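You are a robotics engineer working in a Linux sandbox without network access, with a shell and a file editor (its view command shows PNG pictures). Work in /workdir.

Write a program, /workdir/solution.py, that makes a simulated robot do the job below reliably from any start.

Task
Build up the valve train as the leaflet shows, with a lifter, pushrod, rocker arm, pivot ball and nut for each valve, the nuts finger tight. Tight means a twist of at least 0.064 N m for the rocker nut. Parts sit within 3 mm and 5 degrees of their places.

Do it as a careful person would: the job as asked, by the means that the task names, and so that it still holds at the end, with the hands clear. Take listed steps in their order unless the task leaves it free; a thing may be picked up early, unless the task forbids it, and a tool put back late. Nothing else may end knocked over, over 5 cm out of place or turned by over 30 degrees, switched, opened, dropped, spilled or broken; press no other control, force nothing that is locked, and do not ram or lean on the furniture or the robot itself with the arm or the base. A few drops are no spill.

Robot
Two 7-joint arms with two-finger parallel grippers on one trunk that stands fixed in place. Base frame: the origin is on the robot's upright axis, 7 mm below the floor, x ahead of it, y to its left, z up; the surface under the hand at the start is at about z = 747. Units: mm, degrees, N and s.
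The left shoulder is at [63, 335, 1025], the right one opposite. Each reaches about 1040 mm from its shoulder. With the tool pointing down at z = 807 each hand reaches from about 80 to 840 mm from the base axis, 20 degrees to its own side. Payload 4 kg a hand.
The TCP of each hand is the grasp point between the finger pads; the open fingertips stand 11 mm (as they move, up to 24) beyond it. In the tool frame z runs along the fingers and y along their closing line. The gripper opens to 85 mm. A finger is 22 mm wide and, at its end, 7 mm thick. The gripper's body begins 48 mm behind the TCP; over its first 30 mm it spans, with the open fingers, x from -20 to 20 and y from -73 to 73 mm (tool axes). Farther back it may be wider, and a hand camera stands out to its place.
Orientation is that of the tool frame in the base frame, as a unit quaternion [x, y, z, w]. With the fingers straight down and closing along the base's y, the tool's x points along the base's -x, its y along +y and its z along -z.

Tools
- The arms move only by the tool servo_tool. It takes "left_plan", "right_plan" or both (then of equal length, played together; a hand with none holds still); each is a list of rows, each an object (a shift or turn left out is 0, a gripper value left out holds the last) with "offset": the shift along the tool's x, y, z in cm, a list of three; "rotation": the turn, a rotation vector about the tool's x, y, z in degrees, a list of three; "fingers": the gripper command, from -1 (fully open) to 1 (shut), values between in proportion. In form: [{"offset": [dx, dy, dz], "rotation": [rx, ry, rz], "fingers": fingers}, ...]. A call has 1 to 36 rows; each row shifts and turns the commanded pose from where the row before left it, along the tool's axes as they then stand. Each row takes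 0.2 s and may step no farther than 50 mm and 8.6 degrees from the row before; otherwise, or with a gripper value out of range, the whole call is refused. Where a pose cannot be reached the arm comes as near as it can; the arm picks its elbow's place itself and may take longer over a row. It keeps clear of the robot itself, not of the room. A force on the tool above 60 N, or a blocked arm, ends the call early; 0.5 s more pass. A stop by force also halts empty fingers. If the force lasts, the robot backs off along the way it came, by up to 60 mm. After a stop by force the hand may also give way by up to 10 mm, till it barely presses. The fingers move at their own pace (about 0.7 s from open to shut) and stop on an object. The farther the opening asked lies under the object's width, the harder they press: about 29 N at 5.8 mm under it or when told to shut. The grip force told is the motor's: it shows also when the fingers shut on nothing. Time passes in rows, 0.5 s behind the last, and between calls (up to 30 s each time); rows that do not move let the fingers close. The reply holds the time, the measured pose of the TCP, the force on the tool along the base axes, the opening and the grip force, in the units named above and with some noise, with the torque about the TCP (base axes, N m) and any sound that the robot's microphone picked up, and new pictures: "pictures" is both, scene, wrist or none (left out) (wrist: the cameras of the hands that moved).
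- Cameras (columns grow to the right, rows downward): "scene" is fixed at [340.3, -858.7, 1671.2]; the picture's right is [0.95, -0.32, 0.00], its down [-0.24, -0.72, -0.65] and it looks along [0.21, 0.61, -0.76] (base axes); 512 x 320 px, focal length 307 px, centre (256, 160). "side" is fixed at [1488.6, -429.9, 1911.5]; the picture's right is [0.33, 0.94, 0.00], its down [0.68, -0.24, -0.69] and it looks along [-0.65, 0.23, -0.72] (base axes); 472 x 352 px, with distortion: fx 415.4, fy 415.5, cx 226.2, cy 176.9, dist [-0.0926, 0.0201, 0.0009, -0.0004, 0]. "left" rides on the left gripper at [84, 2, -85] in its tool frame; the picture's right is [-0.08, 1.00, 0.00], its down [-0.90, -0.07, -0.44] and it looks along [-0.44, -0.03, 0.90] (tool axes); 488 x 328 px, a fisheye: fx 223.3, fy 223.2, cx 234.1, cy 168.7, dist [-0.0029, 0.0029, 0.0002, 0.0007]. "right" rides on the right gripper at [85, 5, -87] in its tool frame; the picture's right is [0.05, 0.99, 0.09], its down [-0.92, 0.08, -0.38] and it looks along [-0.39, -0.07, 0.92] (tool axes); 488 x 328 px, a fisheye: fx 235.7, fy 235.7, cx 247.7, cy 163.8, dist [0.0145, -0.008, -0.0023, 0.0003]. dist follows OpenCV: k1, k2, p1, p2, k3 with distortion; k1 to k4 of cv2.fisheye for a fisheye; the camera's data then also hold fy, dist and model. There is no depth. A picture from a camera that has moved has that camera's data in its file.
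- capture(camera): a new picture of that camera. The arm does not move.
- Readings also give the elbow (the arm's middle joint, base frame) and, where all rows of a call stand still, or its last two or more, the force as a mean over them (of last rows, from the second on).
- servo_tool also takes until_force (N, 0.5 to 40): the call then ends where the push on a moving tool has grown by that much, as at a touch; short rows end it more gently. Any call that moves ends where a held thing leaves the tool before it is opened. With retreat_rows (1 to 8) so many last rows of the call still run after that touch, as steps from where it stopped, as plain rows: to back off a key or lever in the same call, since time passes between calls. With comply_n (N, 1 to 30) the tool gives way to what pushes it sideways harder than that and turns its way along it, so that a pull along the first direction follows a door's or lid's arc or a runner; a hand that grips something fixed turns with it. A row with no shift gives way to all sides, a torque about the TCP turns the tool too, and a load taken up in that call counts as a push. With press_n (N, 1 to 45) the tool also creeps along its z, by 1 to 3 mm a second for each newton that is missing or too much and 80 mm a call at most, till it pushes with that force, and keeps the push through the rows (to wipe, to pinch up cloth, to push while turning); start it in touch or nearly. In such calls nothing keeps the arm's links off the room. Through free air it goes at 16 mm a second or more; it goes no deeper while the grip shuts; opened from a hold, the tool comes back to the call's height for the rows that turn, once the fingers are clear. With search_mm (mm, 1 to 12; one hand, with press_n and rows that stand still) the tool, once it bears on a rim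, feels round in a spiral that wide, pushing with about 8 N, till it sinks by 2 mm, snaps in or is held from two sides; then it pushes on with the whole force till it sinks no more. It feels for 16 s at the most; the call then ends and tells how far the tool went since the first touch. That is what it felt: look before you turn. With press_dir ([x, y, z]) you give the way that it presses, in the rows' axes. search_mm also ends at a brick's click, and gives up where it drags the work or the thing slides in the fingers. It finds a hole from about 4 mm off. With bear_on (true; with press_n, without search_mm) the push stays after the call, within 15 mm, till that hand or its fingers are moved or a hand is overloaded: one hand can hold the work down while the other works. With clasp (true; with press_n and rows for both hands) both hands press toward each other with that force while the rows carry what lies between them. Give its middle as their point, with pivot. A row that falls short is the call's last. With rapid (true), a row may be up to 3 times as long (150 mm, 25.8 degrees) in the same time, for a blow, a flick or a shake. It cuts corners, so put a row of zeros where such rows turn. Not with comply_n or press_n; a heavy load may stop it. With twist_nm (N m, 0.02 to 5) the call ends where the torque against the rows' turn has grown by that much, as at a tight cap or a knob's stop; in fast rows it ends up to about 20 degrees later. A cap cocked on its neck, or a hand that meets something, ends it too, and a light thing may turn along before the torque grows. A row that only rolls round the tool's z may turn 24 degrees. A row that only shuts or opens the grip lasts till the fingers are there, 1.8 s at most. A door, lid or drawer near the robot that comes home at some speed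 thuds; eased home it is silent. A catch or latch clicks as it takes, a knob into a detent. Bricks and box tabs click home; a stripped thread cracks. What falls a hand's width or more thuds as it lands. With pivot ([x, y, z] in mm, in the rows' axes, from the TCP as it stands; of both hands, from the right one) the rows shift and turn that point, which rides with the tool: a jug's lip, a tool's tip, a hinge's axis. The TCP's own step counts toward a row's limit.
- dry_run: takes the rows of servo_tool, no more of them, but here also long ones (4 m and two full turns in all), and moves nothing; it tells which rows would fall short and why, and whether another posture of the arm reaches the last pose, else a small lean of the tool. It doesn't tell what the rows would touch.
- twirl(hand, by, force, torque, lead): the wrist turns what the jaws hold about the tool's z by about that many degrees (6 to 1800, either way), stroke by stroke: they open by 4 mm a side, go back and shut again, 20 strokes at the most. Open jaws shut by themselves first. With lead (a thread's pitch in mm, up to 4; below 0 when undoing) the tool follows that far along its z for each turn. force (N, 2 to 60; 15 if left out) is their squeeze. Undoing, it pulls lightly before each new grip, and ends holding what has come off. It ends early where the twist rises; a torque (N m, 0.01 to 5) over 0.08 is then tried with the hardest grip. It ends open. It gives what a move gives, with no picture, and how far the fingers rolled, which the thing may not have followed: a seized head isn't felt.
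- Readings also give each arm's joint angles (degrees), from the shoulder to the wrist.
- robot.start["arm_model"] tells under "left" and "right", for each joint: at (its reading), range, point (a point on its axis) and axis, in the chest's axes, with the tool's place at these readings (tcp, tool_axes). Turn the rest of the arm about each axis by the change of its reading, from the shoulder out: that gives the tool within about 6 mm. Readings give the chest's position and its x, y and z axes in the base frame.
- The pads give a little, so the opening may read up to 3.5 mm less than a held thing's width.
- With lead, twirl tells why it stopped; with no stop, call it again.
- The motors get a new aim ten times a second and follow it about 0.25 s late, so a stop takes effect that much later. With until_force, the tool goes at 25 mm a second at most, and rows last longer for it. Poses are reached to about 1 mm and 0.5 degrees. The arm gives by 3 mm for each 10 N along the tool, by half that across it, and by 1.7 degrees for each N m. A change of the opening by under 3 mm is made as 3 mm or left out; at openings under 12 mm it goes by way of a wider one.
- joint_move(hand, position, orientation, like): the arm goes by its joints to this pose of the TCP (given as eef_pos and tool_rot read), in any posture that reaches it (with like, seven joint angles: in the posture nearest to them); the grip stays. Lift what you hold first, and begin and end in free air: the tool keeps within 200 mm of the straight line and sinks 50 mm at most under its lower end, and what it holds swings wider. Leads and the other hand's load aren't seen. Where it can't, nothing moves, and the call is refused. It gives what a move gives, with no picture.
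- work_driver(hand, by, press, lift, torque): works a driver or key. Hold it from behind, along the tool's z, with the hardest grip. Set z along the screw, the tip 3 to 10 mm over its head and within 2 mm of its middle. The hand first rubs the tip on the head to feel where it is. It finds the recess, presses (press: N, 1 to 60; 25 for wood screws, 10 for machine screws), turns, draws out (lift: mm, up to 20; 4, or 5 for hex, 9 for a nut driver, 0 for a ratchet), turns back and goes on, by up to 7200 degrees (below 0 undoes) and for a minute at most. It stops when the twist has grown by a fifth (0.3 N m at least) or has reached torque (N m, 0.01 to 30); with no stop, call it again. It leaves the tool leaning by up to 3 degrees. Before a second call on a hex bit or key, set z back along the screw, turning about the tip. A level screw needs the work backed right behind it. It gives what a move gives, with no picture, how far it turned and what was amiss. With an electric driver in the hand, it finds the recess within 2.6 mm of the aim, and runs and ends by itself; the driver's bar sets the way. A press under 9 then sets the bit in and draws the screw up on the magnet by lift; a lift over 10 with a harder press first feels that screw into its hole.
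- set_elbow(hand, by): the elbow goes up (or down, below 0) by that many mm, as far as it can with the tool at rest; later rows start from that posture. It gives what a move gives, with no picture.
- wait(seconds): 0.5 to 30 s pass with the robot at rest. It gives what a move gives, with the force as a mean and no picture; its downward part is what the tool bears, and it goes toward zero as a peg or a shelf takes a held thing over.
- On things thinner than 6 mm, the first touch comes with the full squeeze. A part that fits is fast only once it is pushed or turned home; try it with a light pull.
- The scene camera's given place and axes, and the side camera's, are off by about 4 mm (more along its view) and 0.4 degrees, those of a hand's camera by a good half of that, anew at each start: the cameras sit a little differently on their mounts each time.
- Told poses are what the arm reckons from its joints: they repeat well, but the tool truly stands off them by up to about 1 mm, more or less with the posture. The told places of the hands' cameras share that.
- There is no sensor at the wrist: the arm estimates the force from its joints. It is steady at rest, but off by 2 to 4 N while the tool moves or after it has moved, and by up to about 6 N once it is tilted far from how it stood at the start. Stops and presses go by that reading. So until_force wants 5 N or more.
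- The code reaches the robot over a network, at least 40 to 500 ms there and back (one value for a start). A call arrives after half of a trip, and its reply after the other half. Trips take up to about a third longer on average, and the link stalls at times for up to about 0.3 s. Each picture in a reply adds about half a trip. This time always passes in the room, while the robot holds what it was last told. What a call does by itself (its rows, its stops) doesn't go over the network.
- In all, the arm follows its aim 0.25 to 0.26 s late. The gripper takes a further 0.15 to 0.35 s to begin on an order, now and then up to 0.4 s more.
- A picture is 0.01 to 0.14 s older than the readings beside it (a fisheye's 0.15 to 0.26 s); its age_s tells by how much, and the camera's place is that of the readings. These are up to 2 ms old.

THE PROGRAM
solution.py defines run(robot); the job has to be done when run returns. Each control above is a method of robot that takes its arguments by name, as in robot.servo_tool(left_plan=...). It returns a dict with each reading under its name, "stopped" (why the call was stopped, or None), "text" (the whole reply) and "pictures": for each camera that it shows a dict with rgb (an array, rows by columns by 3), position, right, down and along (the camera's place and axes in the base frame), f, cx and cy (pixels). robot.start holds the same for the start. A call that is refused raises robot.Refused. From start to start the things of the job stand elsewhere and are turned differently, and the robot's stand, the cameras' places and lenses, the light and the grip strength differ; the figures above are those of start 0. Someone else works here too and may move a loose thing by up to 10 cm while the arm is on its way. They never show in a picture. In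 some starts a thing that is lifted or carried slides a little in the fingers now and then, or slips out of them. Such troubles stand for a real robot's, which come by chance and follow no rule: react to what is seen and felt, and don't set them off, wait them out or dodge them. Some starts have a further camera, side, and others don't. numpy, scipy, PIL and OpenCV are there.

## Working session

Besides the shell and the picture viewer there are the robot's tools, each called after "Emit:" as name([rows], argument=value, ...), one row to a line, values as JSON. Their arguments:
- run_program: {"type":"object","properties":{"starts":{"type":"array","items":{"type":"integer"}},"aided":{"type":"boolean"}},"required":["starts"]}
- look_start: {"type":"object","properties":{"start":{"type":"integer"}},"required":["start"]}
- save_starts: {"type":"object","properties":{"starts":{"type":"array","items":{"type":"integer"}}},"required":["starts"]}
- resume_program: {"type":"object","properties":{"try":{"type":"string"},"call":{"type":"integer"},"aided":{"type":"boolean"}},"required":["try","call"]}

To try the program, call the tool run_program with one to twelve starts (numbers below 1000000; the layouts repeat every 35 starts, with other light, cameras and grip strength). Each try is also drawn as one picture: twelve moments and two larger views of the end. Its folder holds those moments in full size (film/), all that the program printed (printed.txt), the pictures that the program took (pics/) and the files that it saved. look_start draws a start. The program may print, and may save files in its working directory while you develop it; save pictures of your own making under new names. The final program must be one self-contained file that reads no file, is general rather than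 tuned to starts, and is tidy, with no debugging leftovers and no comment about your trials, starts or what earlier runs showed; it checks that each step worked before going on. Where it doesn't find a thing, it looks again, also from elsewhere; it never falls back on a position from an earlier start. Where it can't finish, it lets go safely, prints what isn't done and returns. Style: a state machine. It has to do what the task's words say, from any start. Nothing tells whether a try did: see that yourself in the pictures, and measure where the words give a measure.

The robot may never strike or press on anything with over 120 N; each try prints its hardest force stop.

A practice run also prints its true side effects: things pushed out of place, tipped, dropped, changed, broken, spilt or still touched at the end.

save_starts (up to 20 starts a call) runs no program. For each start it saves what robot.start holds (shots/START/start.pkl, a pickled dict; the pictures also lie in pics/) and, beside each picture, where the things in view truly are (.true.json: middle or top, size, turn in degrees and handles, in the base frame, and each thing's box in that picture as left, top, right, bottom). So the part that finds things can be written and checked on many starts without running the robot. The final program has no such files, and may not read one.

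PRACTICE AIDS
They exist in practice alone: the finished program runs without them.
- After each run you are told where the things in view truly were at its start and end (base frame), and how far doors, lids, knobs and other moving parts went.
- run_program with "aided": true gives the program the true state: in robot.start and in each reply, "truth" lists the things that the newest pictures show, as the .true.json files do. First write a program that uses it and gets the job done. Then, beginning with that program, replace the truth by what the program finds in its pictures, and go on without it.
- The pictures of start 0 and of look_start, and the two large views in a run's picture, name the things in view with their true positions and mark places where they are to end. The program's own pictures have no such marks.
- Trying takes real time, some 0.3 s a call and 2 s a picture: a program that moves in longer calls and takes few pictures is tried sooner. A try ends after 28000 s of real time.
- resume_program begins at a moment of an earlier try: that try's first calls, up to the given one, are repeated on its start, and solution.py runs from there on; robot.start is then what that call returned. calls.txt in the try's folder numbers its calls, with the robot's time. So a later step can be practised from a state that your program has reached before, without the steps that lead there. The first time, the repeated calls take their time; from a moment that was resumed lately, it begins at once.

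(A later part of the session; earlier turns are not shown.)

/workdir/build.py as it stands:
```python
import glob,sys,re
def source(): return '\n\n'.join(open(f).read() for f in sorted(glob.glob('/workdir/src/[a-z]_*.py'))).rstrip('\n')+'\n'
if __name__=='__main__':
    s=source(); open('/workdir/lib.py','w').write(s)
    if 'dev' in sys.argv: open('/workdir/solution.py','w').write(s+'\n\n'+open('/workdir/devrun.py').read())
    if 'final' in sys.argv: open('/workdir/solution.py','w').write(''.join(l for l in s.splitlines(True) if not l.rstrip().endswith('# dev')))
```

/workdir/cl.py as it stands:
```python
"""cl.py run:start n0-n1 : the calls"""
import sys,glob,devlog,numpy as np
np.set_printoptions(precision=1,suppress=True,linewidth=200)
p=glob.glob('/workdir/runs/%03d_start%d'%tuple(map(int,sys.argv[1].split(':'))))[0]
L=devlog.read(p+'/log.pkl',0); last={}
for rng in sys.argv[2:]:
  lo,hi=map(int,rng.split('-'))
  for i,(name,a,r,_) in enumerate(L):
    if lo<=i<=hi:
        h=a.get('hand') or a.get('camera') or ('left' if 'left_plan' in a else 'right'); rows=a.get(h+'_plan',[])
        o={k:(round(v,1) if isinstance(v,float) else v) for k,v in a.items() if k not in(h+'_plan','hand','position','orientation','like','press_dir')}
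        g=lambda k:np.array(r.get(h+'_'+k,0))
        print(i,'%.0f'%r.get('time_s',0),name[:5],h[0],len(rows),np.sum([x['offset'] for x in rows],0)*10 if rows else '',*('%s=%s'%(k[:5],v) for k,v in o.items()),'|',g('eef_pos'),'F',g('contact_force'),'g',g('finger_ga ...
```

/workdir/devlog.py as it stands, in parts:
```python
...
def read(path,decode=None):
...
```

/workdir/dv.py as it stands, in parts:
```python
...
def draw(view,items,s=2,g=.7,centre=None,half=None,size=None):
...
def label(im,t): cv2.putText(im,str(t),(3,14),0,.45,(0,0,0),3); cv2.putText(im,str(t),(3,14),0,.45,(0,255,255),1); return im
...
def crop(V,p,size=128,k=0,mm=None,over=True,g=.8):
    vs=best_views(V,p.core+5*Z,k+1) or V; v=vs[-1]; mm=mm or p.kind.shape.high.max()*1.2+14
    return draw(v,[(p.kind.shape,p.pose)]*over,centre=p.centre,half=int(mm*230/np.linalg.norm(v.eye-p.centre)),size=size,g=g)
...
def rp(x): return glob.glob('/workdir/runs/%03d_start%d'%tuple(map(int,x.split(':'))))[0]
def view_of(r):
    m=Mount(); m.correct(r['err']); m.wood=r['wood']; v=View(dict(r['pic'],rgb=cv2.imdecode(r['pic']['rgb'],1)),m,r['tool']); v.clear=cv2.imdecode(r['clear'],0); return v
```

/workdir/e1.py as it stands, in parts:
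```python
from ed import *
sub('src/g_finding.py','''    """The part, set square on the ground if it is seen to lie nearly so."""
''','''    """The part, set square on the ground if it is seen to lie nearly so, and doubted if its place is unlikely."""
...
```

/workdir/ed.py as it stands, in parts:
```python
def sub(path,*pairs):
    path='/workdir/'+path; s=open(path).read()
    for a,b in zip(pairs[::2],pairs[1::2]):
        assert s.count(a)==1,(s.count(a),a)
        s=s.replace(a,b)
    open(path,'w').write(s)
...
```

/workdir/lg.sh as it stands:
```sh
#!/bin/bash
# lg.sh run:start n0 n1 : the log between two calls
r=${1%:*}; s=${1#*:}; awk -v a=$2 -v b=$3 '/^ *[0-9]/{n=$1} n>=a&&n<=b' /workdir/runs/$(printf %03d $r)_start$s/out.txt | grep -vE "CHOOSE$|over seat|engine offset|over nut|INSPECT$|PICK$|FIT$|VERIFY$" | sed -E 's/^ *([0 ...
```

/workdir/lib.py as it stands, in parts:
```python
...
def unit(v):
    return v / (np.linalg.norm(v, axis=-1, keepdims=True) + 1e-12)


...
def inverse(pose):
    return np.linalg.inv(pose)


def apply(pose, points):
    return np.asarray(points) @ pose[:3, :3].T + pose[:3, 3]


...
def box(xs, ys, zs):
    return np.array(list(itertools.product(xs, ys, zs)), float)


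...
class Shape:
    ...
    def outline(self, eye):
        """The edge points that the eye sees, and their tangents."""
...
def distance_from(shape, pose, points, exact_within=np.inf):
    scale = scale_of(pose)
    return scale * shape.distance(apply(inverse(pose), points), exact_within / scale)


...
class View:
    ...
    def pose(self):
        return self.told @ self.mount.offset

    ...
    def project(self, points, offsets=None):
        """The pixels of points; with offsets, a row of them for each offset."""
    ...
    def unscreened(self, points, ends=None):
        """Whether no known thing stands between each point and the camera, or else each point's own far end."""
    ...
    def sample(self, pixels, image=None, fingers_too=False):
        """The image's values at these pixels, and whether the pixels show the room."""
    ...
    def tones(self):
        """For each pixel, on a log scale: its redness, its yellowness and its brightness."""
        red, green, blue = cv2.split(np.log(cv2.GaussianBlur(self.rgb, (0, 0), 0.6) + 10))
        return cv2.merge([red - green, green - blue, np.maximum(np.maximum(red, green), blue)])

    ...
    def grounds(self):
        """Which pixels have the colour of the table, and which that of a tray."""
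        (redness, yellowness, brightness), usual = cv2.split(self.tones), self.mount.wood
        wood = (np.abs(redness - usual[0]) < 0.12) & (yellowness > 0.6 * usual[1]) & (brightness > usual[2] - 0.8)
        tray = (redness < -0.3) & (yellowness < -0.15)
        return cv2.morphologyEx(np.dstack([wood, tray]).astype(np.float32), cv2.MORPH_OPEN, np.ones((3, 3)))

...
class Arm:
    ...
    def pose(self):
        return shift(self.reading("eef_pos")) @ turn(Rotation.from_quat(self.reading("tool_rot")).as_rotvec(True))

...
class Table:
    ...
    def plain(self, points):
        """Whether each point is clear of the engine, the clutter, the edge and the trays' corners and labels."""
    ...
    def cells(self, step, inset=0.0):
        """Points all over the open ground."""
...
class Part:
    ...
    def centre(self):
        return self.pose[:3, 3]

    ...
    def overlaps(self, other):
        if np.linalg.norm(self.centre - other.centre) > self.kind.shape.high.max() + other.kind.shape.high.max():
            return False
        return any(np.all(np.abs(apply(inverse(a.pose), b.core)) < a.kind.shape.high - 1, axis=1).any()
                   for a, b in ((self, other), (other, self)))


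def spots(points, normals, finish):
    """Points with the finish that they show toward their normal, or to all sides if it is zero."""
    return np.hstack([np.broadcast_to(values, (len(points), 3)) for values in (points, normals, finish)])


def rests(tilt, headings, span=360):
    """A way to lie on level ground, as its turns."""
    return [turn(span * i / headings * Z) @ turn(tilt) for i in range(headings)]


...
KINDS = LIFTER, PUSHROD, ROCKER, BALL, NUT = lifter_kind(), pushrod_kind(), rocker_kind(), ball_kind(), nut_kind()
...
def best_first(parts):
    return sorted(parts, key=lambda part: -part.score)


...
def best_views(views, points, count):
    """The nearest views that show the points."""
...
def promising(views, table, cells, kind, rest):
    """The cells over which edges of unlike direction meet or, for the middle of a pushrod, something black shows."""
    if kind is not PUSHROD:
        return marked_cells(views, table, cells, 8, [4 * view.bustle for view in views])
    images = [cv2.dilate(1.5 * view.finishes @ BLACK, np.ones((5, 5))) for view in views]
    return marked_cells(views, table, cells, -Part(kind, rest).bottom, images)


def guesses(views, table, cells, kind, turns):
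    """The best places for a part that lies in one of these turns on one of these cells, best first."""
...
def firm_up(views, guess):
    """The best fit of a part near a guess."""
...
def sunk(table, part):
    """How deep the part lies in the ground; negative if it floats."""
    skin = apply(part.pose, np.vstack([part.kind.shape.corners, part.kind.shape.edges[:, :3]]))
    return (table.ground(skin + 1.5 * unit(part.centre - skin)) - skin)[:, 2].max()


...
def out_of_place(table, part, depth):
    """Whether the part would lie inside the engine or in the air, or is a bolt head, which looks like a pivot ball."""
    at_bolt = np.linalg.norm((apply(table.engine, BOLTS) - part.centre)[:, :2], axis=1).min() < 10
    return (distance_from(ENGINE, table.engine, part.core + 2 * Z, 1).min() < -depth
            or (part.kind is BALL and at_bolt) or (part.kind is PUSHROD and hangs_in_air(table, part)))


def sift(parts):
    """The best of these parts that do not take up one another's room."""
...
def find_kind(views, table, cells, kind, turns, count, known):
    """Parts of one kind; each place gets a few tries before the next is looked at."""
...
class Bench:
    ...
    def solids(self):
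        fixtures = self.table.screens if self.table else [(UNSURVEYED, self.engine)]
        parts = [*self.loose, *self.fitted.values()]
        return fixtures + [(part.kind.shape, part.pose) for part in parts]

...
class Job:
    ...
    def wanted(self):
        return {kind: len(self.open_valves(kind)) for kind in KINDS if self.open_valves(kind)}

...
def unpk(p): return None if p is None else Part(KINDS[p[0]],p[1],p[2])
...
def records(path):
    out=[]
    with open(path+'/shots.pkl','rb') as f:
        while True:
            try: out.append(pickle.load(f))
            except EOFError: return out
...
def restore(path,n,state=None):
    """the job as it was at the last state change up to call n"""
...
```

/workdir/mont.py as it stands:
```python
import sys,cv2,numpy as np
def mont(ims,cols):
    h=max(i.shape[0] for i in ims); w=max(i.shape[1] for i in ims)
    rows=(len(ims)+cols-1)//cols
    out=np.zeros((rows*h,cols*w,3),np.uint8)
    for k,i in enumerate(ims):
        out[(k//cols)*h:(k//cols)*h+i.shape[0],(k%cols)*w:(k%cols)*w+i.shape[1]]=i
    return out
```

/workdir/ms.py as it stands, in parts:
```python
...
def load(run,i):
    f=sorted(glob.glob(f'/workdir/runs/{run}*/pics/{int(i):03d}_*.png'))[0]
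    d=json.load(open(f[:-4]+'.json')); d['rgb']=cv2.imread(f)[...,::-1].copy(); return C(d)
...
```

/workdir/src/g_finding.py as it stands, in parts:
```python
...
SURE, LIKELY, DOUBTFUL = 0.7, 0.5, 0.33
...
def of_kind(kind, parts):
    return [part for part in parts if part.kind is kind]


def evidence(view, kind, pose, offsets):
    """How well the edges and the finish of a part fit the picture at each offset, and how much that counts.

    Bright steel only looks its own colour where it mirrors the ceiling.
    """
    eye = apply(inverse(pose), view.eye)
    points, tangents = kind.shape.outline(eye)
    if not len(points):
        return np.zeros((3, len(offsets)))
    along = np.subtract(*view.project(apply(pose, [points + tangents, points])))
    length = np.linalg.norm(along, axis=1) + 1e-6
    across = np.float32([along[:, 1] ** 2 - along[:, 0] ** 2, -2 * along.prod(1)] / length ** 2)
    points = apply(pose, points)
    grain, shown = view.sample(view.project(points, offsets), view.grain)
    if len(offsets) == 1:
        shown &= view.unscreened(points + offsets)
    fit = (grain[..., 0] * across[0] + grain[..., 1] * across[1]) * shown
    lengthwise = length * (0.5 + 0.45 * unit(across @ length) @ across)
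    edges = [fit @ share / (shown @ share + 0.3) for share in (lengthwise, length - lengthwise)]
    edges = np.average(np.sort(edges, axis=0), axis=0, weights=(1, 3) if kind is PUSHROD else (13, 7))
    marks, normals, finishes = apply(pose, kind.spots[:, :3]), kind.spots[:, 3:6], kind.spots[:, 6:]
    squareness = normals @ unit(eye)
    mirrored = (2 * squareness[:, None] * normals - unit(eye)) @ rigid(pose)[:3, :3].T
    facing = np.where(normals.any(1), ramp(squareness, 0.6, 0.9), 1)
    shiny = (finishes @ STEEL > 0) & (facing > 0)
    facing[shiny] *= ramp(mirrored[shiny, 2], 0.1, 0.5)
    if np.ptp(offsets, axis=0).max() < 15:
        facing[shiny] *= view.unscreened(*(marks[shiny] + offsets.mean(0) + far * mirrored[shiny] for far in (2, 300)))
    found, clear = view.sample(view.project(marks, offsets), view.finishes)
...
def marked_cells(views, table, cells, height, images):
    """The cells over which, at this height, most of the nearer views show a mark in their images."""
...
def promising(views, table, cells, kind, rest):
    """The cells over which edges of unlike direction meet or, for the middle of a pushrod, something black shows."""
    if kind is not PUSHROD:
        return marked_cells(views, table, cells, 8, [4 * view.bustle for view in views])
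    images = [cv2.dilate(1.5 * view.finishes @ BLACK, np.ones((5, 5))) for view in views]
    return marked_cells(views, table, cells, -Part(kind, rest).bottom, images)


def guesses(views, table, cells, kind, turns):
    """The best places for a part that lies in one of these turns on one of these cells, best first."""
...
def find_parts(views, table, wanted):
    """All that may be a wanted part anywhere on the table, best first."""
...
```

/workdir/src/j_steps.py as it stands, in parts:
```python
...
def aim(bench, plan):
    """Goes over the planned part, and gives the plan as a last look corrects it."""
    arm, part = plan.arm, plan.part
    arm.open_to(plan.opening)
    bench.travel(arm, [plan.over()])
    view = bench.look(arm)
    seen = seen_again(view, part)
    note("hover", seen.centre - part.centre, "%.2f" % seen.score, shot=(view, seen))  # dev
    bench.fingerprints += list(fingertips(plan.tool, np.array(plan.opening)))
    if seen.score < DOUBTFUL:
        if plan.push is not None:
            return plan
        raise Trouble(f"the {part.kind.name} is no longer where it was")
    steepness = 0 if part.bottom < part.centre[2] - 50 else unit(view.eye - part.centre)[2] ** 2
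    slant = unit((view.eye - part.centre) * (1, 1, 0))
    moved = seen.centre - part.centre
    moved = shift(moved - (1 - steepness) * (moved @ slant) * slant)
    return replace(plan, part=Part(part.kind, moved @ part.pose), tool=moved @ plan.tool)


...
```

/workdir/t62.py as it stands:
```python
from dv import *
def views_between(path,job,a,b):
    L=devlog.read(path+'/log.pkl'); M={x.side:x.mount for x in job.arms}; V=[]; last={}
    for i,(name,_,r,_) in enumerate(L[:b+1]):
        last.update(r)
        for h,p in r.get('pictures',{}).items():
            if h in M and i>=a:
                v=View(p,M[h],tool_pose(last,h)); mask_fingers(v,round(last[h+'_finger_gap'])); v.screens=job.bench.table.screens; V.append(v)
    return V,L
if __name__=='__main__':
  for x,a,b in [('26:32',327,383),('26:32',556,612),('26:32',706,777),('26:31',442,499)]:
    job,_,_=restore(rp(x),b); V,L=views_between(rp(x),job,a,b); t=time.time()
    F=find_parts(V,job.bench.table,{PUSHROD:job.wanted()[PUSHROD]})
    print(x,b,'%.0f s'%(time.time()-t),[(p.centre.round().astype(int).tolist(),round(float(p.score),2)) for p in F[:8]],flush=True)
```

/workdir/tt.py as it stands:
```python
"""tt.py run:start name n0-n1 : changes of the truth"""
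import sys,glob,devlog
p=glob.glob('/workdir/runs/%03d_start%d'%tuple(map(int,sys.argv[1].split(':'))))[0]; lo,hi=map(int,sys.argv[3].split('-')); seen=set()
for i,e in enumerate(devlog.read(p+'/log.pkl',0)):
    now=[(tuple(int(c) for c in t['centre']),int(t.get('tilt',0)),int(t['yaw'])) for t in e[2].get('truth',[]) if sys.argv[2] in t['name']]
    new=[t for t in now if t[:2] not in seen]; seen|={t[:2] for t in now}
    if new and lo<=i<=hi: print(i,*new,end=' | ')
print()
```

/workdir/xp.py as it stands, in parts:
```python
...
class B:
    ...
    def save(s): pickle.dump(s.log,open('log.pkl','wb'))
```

```bash
cd /workdir && cat > t82.py <<'E'
from dv import *
from t62 import views_between
x='45:112'; P=np.array([722,-548,764.]); ims=[]
for a,b in [(988,1055),(1163,1219),(1256,1328)]:
    job,_,_=restore(rp(x),b); V,L=views_between(rp(x),job,a,b); tb=job.bench.table
    print(apply(inverse(tb.engine),P), 'clutter',distance_from(*tb.clutter,P[None]), 'cells',np.sort(np.linalg.norm(tb.cells(3.5)[:,:2]-P[:2],axis=1))[:1], 'plain',tb.plain(P[None]))
    for v in best_views(V,P[None]+box((0,5),(0,5),(0,5)),4): ims.append(draw(v,[],centre=P,half=60,size=280,g=.8))
cv2.imwrite('v/a.png',np.vstack([np.hstack(ims[i:i+4]) for i in range(0,12,4)]))
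E
python t82.py
```

```text
[ 139.09 -350.35   13.91] clutter [194.46] cells [1.01] plain [ True]
[ 139.09 -350.35   13.91] clutter [194.46] cells [1.01] plain [ True]
[ 139.09 -350.35   13.91] clutter [194.46] cells [1.01] plain [ True]
```

View /workdir/v/a.png

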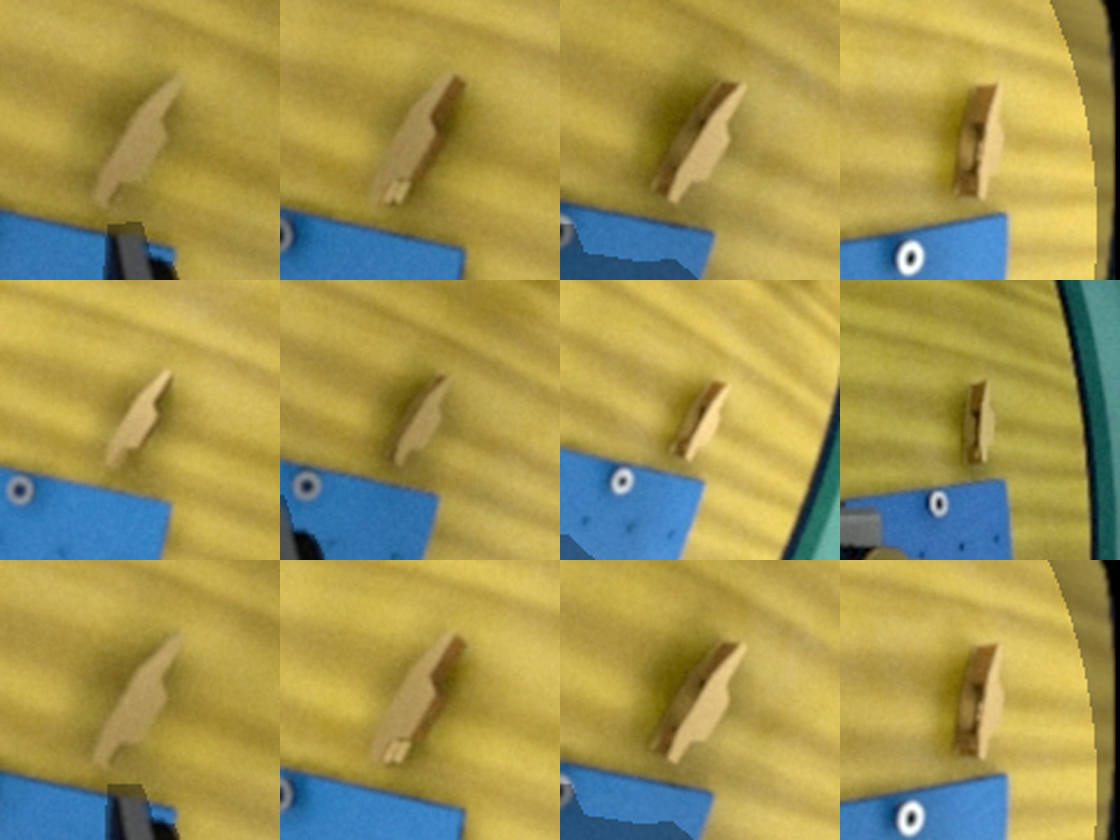

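```bash
cd /workdir && cat > t83.py <<'E'
from dv import *
from t62 import views_between
x='45:112'; P=np.array([722,-548,764.]); ims=[]
for a,b in [(988,1055),(1163,1219),(1256,1328)]:
    job,_,_=restore(rp(x),b); V,L=views_between(rp(x),job,a,b); tb=job.bench.table
    cells=tb.cells(3.5); near=cells[np.linalg.norm((cells-P)[:,:2],axis=1)<12]
    pr=promising(V,tb,cells,ROCKER,ROCKER.rests[2][0]); d=np.linalg.norm((pr-P)[:,:2],axis=1)
    print('promising',len(pr),'of',len(cells),'nearest',d.min())
    pts=near+8*Z
    print(' bustle',[round(float(4*v.sample(v.project(pts),v.bustle)[0].max()),2) for v in best_views(V,pts,6)])
    for way in range(4):
        F=find_kind(V,tb,near,ROCKER,ROCKER.rests[way],2,[]); print('  way',way,[(p.centre.round().tolist(),round(float(p.score),2)) for p in best_first(F)[:2]])
    for v in best_views(V,pts,3):
        c=v.project(P).astype(int); im=np.clip(4*v.bustle*255,0,255).astype(np.uint8); im=cv2.cvtColor(im,cv2.COLOR_GRAY2BGR); cv2.circle(im,tuple(map(int,c)),35,(0,0,255),1); ims.append(cv2.resize(im,None,fx=.8,fy=.8))
cv2.imwrite('v/a.png',np.vstack([np.hstack(ims[i:i+3]) for i in range(0,9,3)]))
E
python t83.py
```

```text
promising 6917 of 46226 nearest 17.546929859635775
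 bustle [0.59, 0.74, 1.13, 1.64, 1.65]
  way 0 [([716.0, -548.0, 759.0], 0.2), ([716.0, -548.0, 759.0], 0.2)]
  way 1 [([716.0, -545.0, 760.0], 0.22), ([728.0, -537.0, 758.0], 0.19)]
  way 2 [([712.0, -544.0, 762.0], 0.66), ([712.0, -544.0, 762.0], 0.66)]
  way 3 [([722.0, -548.0, 763.0], 0.89), ([722.0, -548.0, 763.0], 0.89)]
promising 7504 of 46226 nearest 18.951152218742276
 bustle [0.81, 0.46, 0.67, 0.83, 0.84, 1.02]
  way 0 [([717.0, -548.0, 760.0], 0.25), ([712.0, -544.0, 760.0], 0.19)]
  way 1 [([718.0, -554.0, 760.0], 0.3), ([714.0, -556.0, 764.0], 0.27)]
  way 2 [([712.0, -543.0, 763.0], 0.66), ([712.0, -543.0, 762.0], 0.64)]
  way 3 [([722.0, -548.0, 762.0], 0.69), ([722.0, -548.0, 762.0], 0.68)]
promising 6339 of 46226 nearest 22.627139646277048
 bustle [0.53, 0.8, 1.0, 1.59, 1.53]
  way 0 [([718.0, -551.0, 759.0], 0.22), ([722.0, -546.0, 760.0], 0.19)]
  way 1 [([715.0, -544.0, 760.0], 0.21), ([716.0, -544.0, 759.0], 0.19)]
  way 2 [([712.0, -544.0, 763.0], 0.67), ([712.0, -544.0, 762.0], 0.67)]
  way 3 [([722.0, -548.0, 763.0], 0.9), ([722.0, -548.0, 763.0], 0.89)]
```

View /workdir/v/a.png

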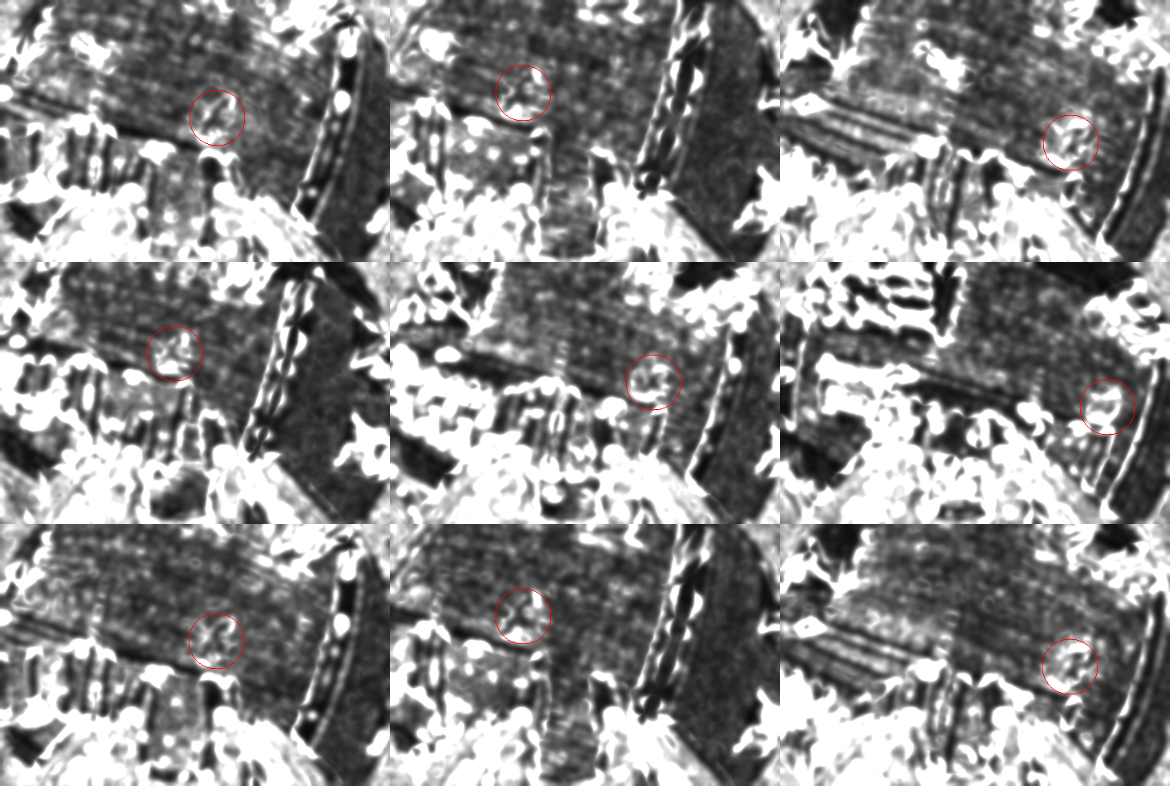

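```bash
cd /workdir && cat sh.py; ./lg.sh 45:112 117 260 150 | grep -v "^.*seated\|lowered\|touch" | head -40
```

```text
"""sh.py run:start[,..] tagregex [kindregex] [n0-n1] [size] [cols] : crops of logged shots"""
from dv import *
import re
a=sys.argv[1:]+[None]*6; ims=[]; size=int(a[4] or 200); lo,hi=map(int,(a[3] or '0-9999').split('-'))
for x in a[0].split(','):
    for r in records(rp(x)):
        if 'pic' in r and re.search(a[1],r['tag']) and re.search(a[2] or '',KINDS[r['part'][0]].name) and lo<=r['n']<=hi:
            v=view_of(r); p=unpk(r['part']); mm=(p.kind.shape.high.max()*1.1+22)*float(os.environ.get('Z',1))
            items=[] if os.environ.get('RAW') else [(p.kind.shape,p.pose)]+([(ENGINE,r['engine'],(0,0,255))] if r['engine'] is not None else [])
            ims.append(label(draw(v,items,centre=p.centre,half=int(mm*230/np.linalg.norm(v.eye-p.centre)),size=size),'%s %s %d'%(x.split(':')[1],r['tag'][:6],r['n'])))
cv2.imwrite('v/a.png',mont(ims,int(a[5] or min(len(ims),1600//size)))); print(len(ims))
117 SURVEY
189 found [('lif', 0.46), ('lif', 0.42), ('piv', 0.37), ('roc', 0.34)] 24
189 RECOUNT
238 inspect lifter [713.4 177.1 786.3] 0.89 [(([-0.4, -0.6, 0. ]), 0.81)]
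238 ends 1.82 2
238 plan l c71 p+40 r-0 w23 o7 v0
243 hover [ 0.3 1. -0. ] 1.38
247 gap 22.5 of 22.6 [ 0. -1. -1.4]
256 in hand [-0. 0.] 0.0 1.63
```

```bash
cd /workdir && python sh.py 45:112 hover lifter 0-250 250 5 && cp v/a.png v/b.png && RAW=1 python sh.py 45:112 hover lifter 0-250 250 5 && python -c "
import cv2,numpy as np
cv2.imwrite('v/a.png',np.vstack([cv2.imread('v/b.png'),cv2.imread('v/a.png')]))"
```

```text
5
5
```

View /workdir/v/a.png

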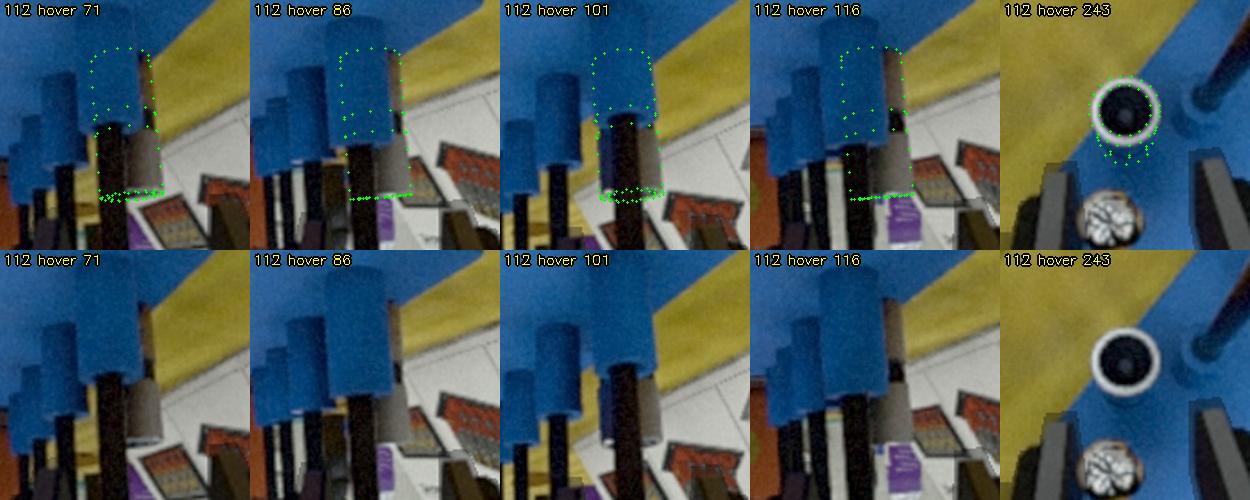

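```bash
cd /workdir && ./lg.sh 45:114 650 830 150 | head -40; python tt.py 45:114 pivot 660-830; python cl.py 45:114 672-680 | cut -c1-220
```

```text
654 in hand [-0. 0.] 0.0 0.49
656 lowered [0.1 0.1 0.3] [ 0.7 -0.3 0.7]
659 seated 0.82 [ 0. -0.2 -0.1] [0. 0.1 0.1]
665 inspect pivot ball [ 240.9 -144.2 747.8] 0.93 [(([-0.7, -0.2, 0. ]), 1.14)]
665 ends 1.23 2
665 plan l c1 p+0 r0 w20 o15 v1
669 hover [-0.2 0. 0. ] 1.12
674 touch 2.7 -0.3 False
676 gap 18.7 of 20.1 [-0.2 -0.7 0.2]
FIT: the left hand fell short: stopped (left hand): the held thing left the tool; the commanded pose is now the measured one
679 trouble 
679 RECOVER
682 SURVEY
739 blot 10 [354.9 175. 742.1]
739 found [('piv', 0.5), ('nut', 0.42), ('piv', 0.4), ('piv', 0.39), ('piv', 0.38), ('piv', 0.37), ('piv', 0.37), ('piv', 0.37), ('piv', 0.37), ('piv'
739 RECOUNT
742 seated 0.66 [ 0.5 -0.3 0.2] [-0.1 0.1 -0.2]
744 seated 0.11 [-0.4 -0.1 -0.3] [-0. -0.1 -0.2]
747 seated 0.10 [ 0.5 -0. 0.2] [-0. 0. 0.]
750 seated 0.11 [ 1. -0.5 0.4] [ 0. -0. -0.1]
753 seated 0.10 [ 0.5 -0.2 0.3] [-0.1 0. 0. ]
756 seated 0.10 [ 0.8 -0.3 0.4] [-0. -0. 0.3]
759 seated 0.06 [1.1 0.4 0.5] [-0. 0. 0.]
771 inspect pivot ball [ 462.1 -126.4 756.1] 1.00 [(([-0.9, -0.2, 0. ]), 1.1)]
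771 ends 1.78 2
771 plan r c18 p-25 r0 w20 o15 v1
775 hover [-0.1 0.5 0. ] 0.74
780 touch -0.1 -0.2 False
782 gap 18.7 of 20.1 [-0.3 -1.7 2.5]
790 in hand [-0.6 0. ] 0.0 0.74
792 lowered [-0.2 -0.3 -0.3] [ 1.2 -1.9 0.3]
795 seated 0.85 [-0.1 0.5 0.3] [-0.1 -0. 0.1]
801 inspect pivot ball [326.5 -63.4 747.8] 1.01 [(([-0.1, -0. , 0. ]), 1.14)]
801 ends 1.33 2
801 plan r c1 p+0 r-0 w20 o15 v2
805 hover [-0.1 -0.1 0. ] -0.01
PICK: the pivot ball is no longer where it was
805 trouble 
805 RECOVER
813 inspect pivot ball [326.3 -63.5 747.8] 1.14 []
676 ((240, -145, 748), 0, 79) | 677 ((240, -145, 758), 0, 79) | 678 ((239, -144, 771), 12, 81) | 679 ((97, -131, 61), 51, -44) | 680 ((87, -139, 55), 90, -145) | 782 ((460, -126, 757), 0, 140) | 783 ((460, -125, 765), 0, 140) | 784 ((461, -125, 1036), 0, 140) | 785 ((448, -118, 1012), 20, -164) | 786 ((451, -103, 1004), 28, -99) | 787 ((460, -72, 1013), 21, -36) | 788 ((461, -17, 1035), 0, 23) | 789 ((461, -17, 997), 0, 23) | 791 ((460, -17, 997), 0, 23) | 792 ((460, -18, 976), 0, 23) | 793 ((461, -17, 957), 1, 17) | 803 ((297, -14, 748), 0, 14) | 829 ((297, -15, 748), 0, 11) | 830 ((297, -15, 758), 0, 11) | 
672 1610 servo l 2 [-0.5 -0.3  5.6] | [ 240.6 -143.9  771.1] F [ 1.3 -1.4 -0.7] g 35.5 
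673 1612 servo l 10 [0.4 0.6 9.9] until=5.0 | [ 239.8 -145.   765.5] F [-0.1  0.1  0.1] g 35.5 stopped in row 8 (left hand): the force on the too
674 1614 servo l 5 [-0.4 -0.4  4.3] until=5.0 | [ 239.9 -144.9  765.5] F [0.2 0.4 0.3] g 35.5 stopped in row 5 (left hand): the force on the too
675 1615 servo l 2 [-0.4 -0.3 -2.7] | [ 239.8 -144.6  768.2] F [-0.2 -0.8  0.2] g 35.5 
676 1616 servo l 2 [0 0 0] | [ 239.8 -144.6  768.2] F [-0.2 -0.7  0.2] g 18.7 
677 1617 servo l 1 [ -0.  -0. -10.] | [ 239.9 -144.5  778.5] F [-0.1 -0.7 -0.7] g 18.7 
678 1618 servo l 2 [  0.  -0. -40.] | [ 239.9 -144.2  818.1] F [ 0.8  0.2 -0.4] g 18.7 
679 1619 joint l 0  | [ 239.9 -144.4  818.2] F [ 1.   0.3 -0.5] g 0.0 stopped (left hand): the held thing left the tool;
680 1620 servo l 2 [0 0 0] | [ 240.  -144.4  818.1] F [ 0.9  0.3 -0.5] g 0.0 
```

```bash
cd /workdir && cat ed.py && python - <<'E'
from ed import sub
sub('src/g_finding.py','''    """The cells over which edges of unlike direction meet or, for the middle of a pushrod, something black shows."""
    if kind is not PUSHROD:
        return marked_cells(views, table, cells, 8, [4 * view.bustle for view in views])
''','''    """The cells over which edges of unlike direction meet or, for the middle of a pushrod, something black shows.

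    A rocker arm on its side shows such edges only at its ends.
    """
    if kind is not PUSHROD:
        spread = np.ones((31, 31) if kind is ROCKER and abs(rest[2, 2]) < 0.5 else (1, 1))
        return marked_cells(views, table, cells, 8, [cv2.dilate(4 * view.bustle, spread) for view in views])
''')
sub('src/j_steps.py','''    if seen.score < DOUBTFUL:
        if plan.push is not None:
            return plan
''','''    if seen.score < DOUBTFUL:
        view.screens = [(shape, pose) for shape, pose in bench.solids() if pose is not part.pose]
        if plan.push is not None or view.unscreened(part.core).mean() < 0.5:
            return plan
''')
E
cat > t84.py <<'E'
from dv import *
from t62 import views_between
x='45:112'
for a,b in [(988,1055),(1163,1219),(1256,1328)]:
    job,_,_=restore(rp(x),b); V,L=views_between(rp(x),job,a,b); tb=job.bench.table; t=time.time()
    print(len(promising(V,tb,tb.cells(3.5),ROCKER,ROCKER.rests[2][0])))
    F=find_parts(V,tb,job.wanted())
    print(x,b,'%.0f s'%(time.time()-t),[(p.centre.round().astype(int).tolist(),round(float(p.score),2)) for p in of_kind(ROCKER,F)[:7]],flush=True)
for r in records(rp(x)):
    if r['tag']=='hover' and r['n']<250:
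        job,_,_=restore(rp(x),r['n']); v=view_of(r); p=job.plan.part
        v.screens=[(s,q) for s,q in job.bench.solids() if q is not p.pose]; print(r['n'],len(v.screens),len(job.bench.solids()),v.unscreened(p.core).mean())
E
python t84.py
```

```text
def sub(path,*pairs):
    path='/workdir/'+path; s=open(path).read()
    for a,b in zip(pairs[::2],pairs[1::2]):
        assert s.count(a)==1,(s.count(a),a)
        s=s.replace(a,b)
    open(path,'w').write(s)
def between(path,a,b,new):
    path='/workdir/'+path; s=open(path).read(); i=s.index(a); j=len(s) if b is None else s.index(b,i+1)
    open(path,'w').write(s[:i]+new+s[j:])
34997
45:112 1055 36 s [([816, -302, 759], 1.1), ([796, 140, 763], 0.74), ([421, -475, 762], 0.72), ([788, -4, 764], 0.69), ([800, 217, 766], 0.68), ([432, -413, 773], 0.6), ([673, 6, 761], 0.43)]
37742
45:112 1219 44 s [([431, -443, 766], 0.72), ([527, -64, 772], 0.67), ([511, -175, 772], 0.64), ([733, 76, 773], 0.63), ([732, -73, 771], 0.55), ([674, 6, 760], 0.49), ([527, -291, 771], 0.4)]
33670
45:112 1328 34 s [([789, 7, 763], 0.73), ([430, -450, 765], 0.7), ([801, 228, 763], 0.68), ([793, 82, 763], 0.62), ([797, 153, 763], 0.56), ([632, 9, 762], 0.41), ([910, -621, 759], 0.37)]
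71 22 23 0.31746031746031744
86 22 23 0.23809523809523808
101 22 23 0.2857142857142857
116 22 23 0.38095238095238093
243 22 23 1.0
```

```bash
cd /workdir && cat > t85.py <<'E'
from dv import *
from t62 import views_between
x='45:112'; P=np.array([722,-548,764.]); ims=[]
for a,b in [(988,1055),(1163,1219)]:
    job,_,_=restore(rp(x),b); V,L=views_between(rp(x),job,a,b); tb=job.bench.table; t=time.time()
    pr=promising(V,tb,tb.cells(3.5),ROCKER,ROCKER.rests[3][0])
    G=[g for g in guesses(V,tb,pr,ROCKER,ROCKER.rests[3])[:3000]]; K=[]
    for g in G:
        if not any(g.overlaps(k) for k in K) and not out_of_place(tb,g,3.5): K.append(g)
        if len(K)>=24: break
    print([(k.centre.round().astype(int).tolist()[:2],round(float(k.score),2),'P'*bool(tb.plain(k.core).all()),'TRUE'*bool(np.linalg.norm(k.centre-P)<20)) for k in K])
    for k in K[:8]:
        f=firm_up(V,k); ims.append(label(crop(V,f,190),'%.2f %.2f'%(k.score,f.score)))
cv2.imwrite('v/a.png',mont(ims,8))
E
python t85.py
```

```text
[([788, -19], 0.79, '', ''), ([431, -403], 0.79, 'P', ''), ([801, 216], 0.78, '', ''), ([794, 95], 0.76, '', ''), ([721, -549], 0.7, 'P', 'TRUE'), ([720, -182], 0.67, '', ''), ([805, 282], 0.65, '', ''), ([427, 220], 0.58, '', ''), ([423, -473], 0.57, '', ''), ([680, -492], 0.56, 'P', ''), ([513, -120], 0.56, 'P', ''), ([414, -520], 0.56, 'P', ''), ([734, -98], 0.56, 'P', ''), ([455, -106], 0.54, 'P', ''), ([344, -486], 0.54, '', ''), ([521, -55], 0.54, 'P', ''), ([740, 168], 0.54, 'P', ''), ([979, -594], 0.53, '', ''), ([503, -204], 0.52, 'P', ''), ([380, -175], 0.51, '', ''), ([810, -300], 0.51, 'P', ''), ([362, -332], 0.51, '', ''), ([684, -426], 0.51, 'P', ''), ([370, -266], 0.5, '', '')]
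[([520, -121], 0.86, '', ''), ([508, -190], 0.81, '', ''), ([427, -466], 0.8, 'P', ''), ([724, -119], 0.76, '', ''), ([722, -545], 0.75, 'P', 'TRUE'), ([735, 102], 0.75, 'P', ''), ([800, 205], 0.74, '', ''), ([428, -399], 0.72, 'P', ''), ([736, 172], 0.7, 'P', ''), ([715, -192], 0.68, '', ''), ([684, -426], 0.65, 'P', ''), ([525, -44], 0.65, '', ''), ([707, -265], 0.64, '', ''), ([795, 132], 0.63, '', ''), ([553, 127], 0.62, 'P', ''), ([426, -540], 0.62, 'P', ''), ([427, 216], 0.62, '', ''), ([791, 10], 0.6, '', ''), ([342, -496], 0.6, '', ''), ([498, -274], 0.59, '', ''), ([653, 4], 0.57, 'P', ''), ([352, -379], 0.55, '', ''), ([491, -585], 0.54, 'P', ''), ([591, -585], 0.54, 'P', '')]
```

View /workdir/v/a.png

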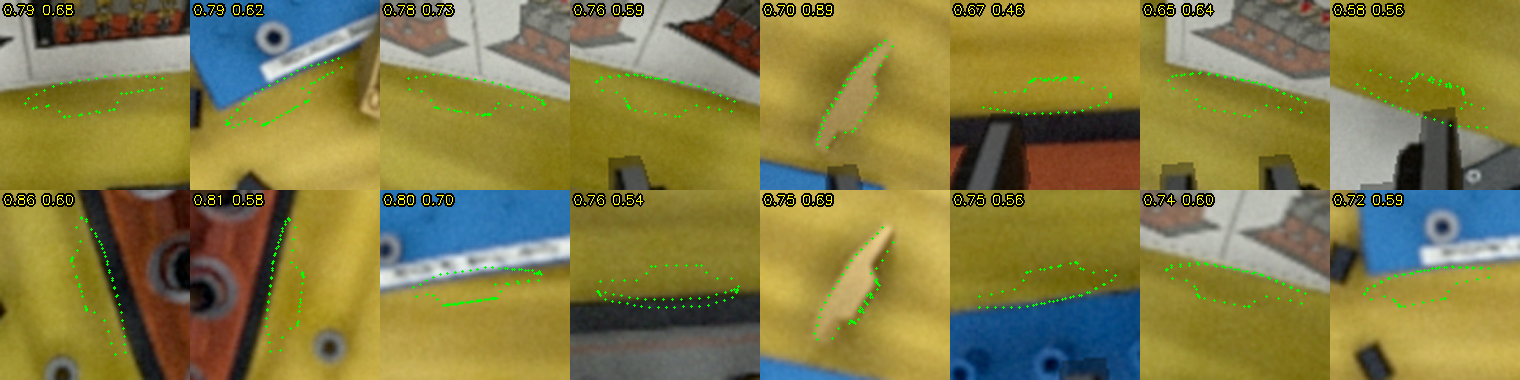

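```bash
cd /workdir && cat > t86.py <<'E'
from dv import *
rows=[]; ims=[]
for d in sorted(glob.glob('/workdir/runs/0[2-4]*_start*')):
    if not os.path.exists(d+'/shots.pkl'): continue
    try: R=records(d)
    except Exception: continue
    n=0
    for r in R:
        if r.get('tag')=='inspect' and KINDS[r['part'][0]] is ROCKER and r['part'][2]>1.0:
            p=unpk(r['part']); side=abs(unit(p.pose[:3,2])[2])<.5
            if n>=1 and not side: continue
            n+=1; v=view_of(r)
            pts=apply(p.pose,box((-25,-15,-5,5,20),(13.15*np.sign(p.pose[2,1]),),(1,4)) if side else ROCKER.spots[:,:3])
            t,ok=v.sample(v.project(pts),v.tones)
            w=v.tones[(v.grounds[...,0]>0)&(v.clear>0)]
            if ok.sum()<4 or len(w)<1000: continue
            z=np.median(t[ok],0); rows.append([side,*(z-v.mount.wood),*v.mount.wood,*(np.percentile(w[:,0],(3,97))-v.mount.wood[0]),*(np.percentile(w[:,1],(3,97))-v.mount.wood[1])])
            if side: print(os.path.basename(d),r['n'],np.round(rows[-1],2))
rows=np.array(rows); print(len(rows)); print(np.percentile(rows[rows[:,0]==0],(0,5,25,50,75,95,100),axis=0))
np.save('cache/zinc.npy',rows)
E
python t86.py | tail -50
```

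```text
97
[[ 0.   -0.23 -0.37 -0.44 -0.01  0.14  4.81 -0.08  0.03 -0.36  0.09]
 [ 0.   -0.19 -0.22 -0.17  0.1   0.26  4.9  -0.07  0.03 -0.24  0.2 ]
 [ 0.   -0.11  0.11 -0.    0.18  0.38  5.05 -0.05  0.04 -0.16  0.33]
 [ 0.   -0.06  0.29  0.16  0.24  0.51  5.15 -0.04  0.05 -0.12  0.44]
 [ 0.   -0.01  0.39  0.23  0.29  0.67  5.25 -0.02  0.06 -0.08  0.55]
 [ 0.    0.07  0.91  0.41  0.38  0.92  5.36 -0.01  0.08 -0.06  0.81]
 [ 0.    0.09  1.22  0.55  0.53  1.08  5.46 -0.01  0.1  -0.05  1.17]]
```

```bash
cd /workdir && cat > t87.py <<'E'
"""surveys during which a rocker lay oddly"""
from dv import *
out=[]
for d in sorted(glob.glob('/workdir/runs/0[1-4]*_start*')):
    if not os.path.exists(d+'/shots.pkl'): continue
    try: R=[r for r in records(d) if r['tag']=='state']
    except Exception: continue
    S=[(a['n'],b['n']) for a,b in zip(R,R[1:]) if a['state']=='SURVEY' and b['n']-a['n']>20]
    if not S: continue
    try: L=devlog.read(d+'/log.pkl',0)
    except Exception: continue
    for a,b in S:
        T={}
        for e in L[a+5:b]:
            for t in e[2].get('truth',[]):
                if 'rocker arm'==t['name'][:10] and t.get('tilt',0)>15: T[tuple(np.round(np.array(t['centre'])/8))]=t
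        for t in T.values():
            print(os.path.basename(d),a,b,np.round(t['centre']),int(t['tilt'])); out.append((d,a,b,np.array(t['centre']),t['tilt']))
pickle.dump(out,open('cache/oddrockers.pkl','wb'))
E
timeout 550 python t87.py | tail -50
```

```text
(no output)
```

```bash
cd /workdir && python - <<'E'
import devlog
L=devlog.read('runs/045_start112/log.pkl',0)
print([t for t in L[986][2]['truth'] if 'rocker' in t['name']][:2])
print({t['name'] for e in L[990:1055] for t in e[2].get('truth',[])})
E
```

```text
[{'name': 'pressed rocker arm', 'centre': [815.0, -302.0, 759.0], 'size': [28.0, 82.0, 19.0], 'yaw': -31.0, 'tilt': 0, 'foot_top_z': [750.0, 769.0]}, {'name': 'pressed rocker arm', 'centre': [421.0, -474.0, 765.0], 'size': [28.0, 82.0, 19.0], 'yaw': -134.0, 'tilt': 23, 'foot_top_z': [749.0, 781.0]}]
{'pushrod', 'hydraulic lifter', 'pressed rocker arm', 'pivot ball'}
```

```bash
cd /workdir && sed -i "s/'rocker arm'==t\['name'\]\[:10\]/'rocker arm' in t['name']/" t87.py && timeout 550 python t87.py | tail -60
```

```text
016_start25 701 772 [274.  33. 755.] 90
017_start7 258 323 [ 421. -474.  765.] 23
020_start6 210 264 [413. 122. 755.] 19
023_start2 979 1031 [ 690. -156.  743.] 160
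023_start3 77 145 [ 333. -447.  746.] 20
023_start3 284 351 [ 333. -447.  746.] 20
023_start3 482 533 [ 333. -447.  746.] 20
023_start3 709 764 [ 333. -447.  746.] 20
023_start3 910 962 [ 333. -447.  746.] 20
023_start5 662 713 [ 512. -449.  754.] 18
023_start5 855 906 [331. -39. 744.] 90
024_start7 419 470 [ 421. -474.  765.] 23
026_start32 75 145 [598.  36. 762.] 20
026_start32 327 383 [598.  36. 762.] 20
026_start32 555 612 [598.  36. 762.] 20
026_start32 706 777 [598.  36. 762.] 20
027_start32 228 283 [598.  36. 762.] 20
027_start42 111 167 [ 421. -474.  765.] 23
027_start42 415 467 [ 421. -474.  765.] 23
028_start41 268 326 [413. 122. 755.] 19
028_start58 74 144 [ 519. -365.  746.] 19
028_start58 269 321 [ 519. -365.  746.] 19
028_start58 458 510 [ 519. -365.  746.] 19
030_start67 433 489 [598.  36. 762.] 20
045_start108 149 206 [ 333. -447.  746.] 20
045_start108 457 509 [ 336. -441.  747.] 21
045_start111 199 256 [413. 122. 755.] 19
045_start111 334 391 [413. 122. 755.] 19
045_start112 117 189 [ 421. -474.  765.] 23
045_start112 372 428 [ 421. -474.  765.] 23
045_start112 611 667 [ 421. -474.  765.] 23
045_start112 891 943 [ 421. -474.  765.] 23
045_start112 891 943 [ 721. -563.  759.] 180
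045_start112 988 1055 [ 421. -474.  765.] 23
045_start112 988 1055 [ 722. -548.  764.] 90
045_start112 1163 1219 [ 722. -548.  764.] 90
045_start112 1256 1328 [ 722. -548.  764.] 90
045_start112 1425 1492 [ 722. -548.  764.] 90
045_start112 1609 1678 [ 722. -548.  764.] 90
045_start116 76 147 [374.  23. 757.] 21
045_start116 76 147 [ 363. -130.  756.] 16
045_start116 369 424 [374.  23. 757.] 21
045_start116 369 424 [ 363. -130.  756.] 16
045_start116 469 536 [374.  23. 757.] 21
045_start116 469 536 [ 363. -130.  756.] 16
```

```bash
cd /workdir && python - <<'E'
from ed import sub
sub('src/g_finding.py','''    points = apply(pose, points)
    grain, shown = view.sample(view.project(points, offsets), view.grain)
''','''    half = length * (points[:, 2] > 1 if on_its_side(kind, pose) else 0.5 + 0.45 * unit(across @ length) @ across)
    weaker = 0.25 if kind is PUSHROD else 0.9 if on_its_side(kind, pose) else 0.65
    points = apply(pose, points)
    grain, shown = view.sample(view.project(points, offsets), view.grain)
''','''    lengthwise = length * (0.5 + 0.45 * unit(across @ length) @ across)
    edges = [fit @ share / (shown @ share + 0.3) for share in (lengthwise, length - lengthwise)]
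    edges = np.average(np.sort(edges, axis=0), axis=0, weights=(1, 3) if kind is PUSHROD else (13, 7))
''','''    edges = (weaker, 1 - weaker) @ np.sort([fit @ share / (shown @ share + 0.3) for share in (half, length - half)], 0)
''','''def evidence(view, kind, pose, offsets):
    """How well the edges and the finish of a part fit the picture at each offset, and how much that counts.

    Bright steel only looks its own colour where it mirrors the ceiling.
''','''def on_its_side(kind, pose):
    """Whether this is a rocker arm on its side, which shows only a slim blank outline."""
    return kind is ROCKER and abs(unit(pose[:3, 1])[2]) > 0.8


def evidence(view, kind, pose, offsets):
    """How well the edges and the finish of a part fit the picture at each offset, and how much that counts.

    The edges are rated in two halves, so that one straight line cannot pass for a part.
    Bright steel only looks its own colour where it mirrors the ceiling.
''','''if kind is ROCKER and abs(rest[2, 2]) < 0.5 else (1, 1))''','''if on_its_side(kind, rest) else (1, 1))''')
E
cat > t84.py <<'E'
from dv import *
from t62 import views_between
from multiprocessing import Pool
C=[c for c in pickle.load(open('cache/oddrockers.pkl','rb')) if 80<c[4]<100]
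def f(c):
    d,a,b,P,_=c
    try: job,_,_=restore(d,b); V,L=views_between(d,job,a,b)
    except Exception as e: return str(e)
    tb=job.bench.table; t=time.time()
    F=find_parts(V,tb,{ROCKER:job.wanted()[ROCKER]})
    return '%s %d %d %.0f s '%(d[-12:],b,job.wanted()[ROCKER],time.time()-t)+' '.join('%s%s%.2f'%('TRUE'*bool(np.linalg.norm(p.centre-P)<6),'s'*bool(on_its_side(ROCKER,p.pose)),p.score) for p in of_kind(ROCKER,F)[:8])
with Pool(4) as p:
    for r in p.map(f,C): print(r)
E
nproc; python t84.py
```

```text
2
list index out of range
s/023_start5 906 2 58 s 1.10 s0.85 s0.73 s0.69 s0.66 s0.56 0.43 0.39
045_start112 1055 3 74 s 1.10 s0.86 0.72 s0.68 s0.64 s0.58 s0.50 0.42
045_start112 1219 1 75 s s0.85 s0.84 s0.78 s0.69 s0.53 0.49 0.40 0.38
045_start112 1328 1 71 s s0.85 s0.81 s0.71 s0.65 s0.58 0.45 0.41 0.37
045_start112 1492 1 39 s s0.87 s0.71 s0.65 s0.55 0.49 0.39 0.39
045_start112 1678 1 32 s s0.86 s0.76 s0.68 s0.63 s0.59 0.38 0.37
```

```bash
cd /workdir && cat > t88.py <<'E'
"""collect side-lying rocker candidates (true and false) with their views"""
from dv import *
from t62 import views_between
C=[c for c in pickle.load(open('cache/oddrockers.pkl','rb')) if 80<c[4]<100][1:5]; ims=[]
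for d,a,b,P,_ in C:
    job,_,_=restore(d,b); V,L=views_between(d,job,a,b); tb=job.bench.table; cells=tb.cells(3.5)
    near=cells[np.linalg.norm((cells-P)[:,:2],axis=1)<6]
    T=best_first(sum((find_kind(V,tb,near,ROCKER,ROCKER.rests[w],2,[]) for w in(2,3)),[]))[:1]
    F=sift(find_kind(V,tb,promising(V,tb,cells,ROCKER,ROCKER.rests[3][0]),ROCKER,ROCKER.rests[3],7,[]))
    for f in (T+F+F)[:8]: ims.append(label(crop(V,f,190),'%.2f %s sunk%.0f'%(f.score,len(best_views(V,f.core+5*Z,6)),sunk(tb,f))))
cv2.imwrite('v/a.png',mont(ims,8))
E
python t88.py
```

```text
(no output)
```

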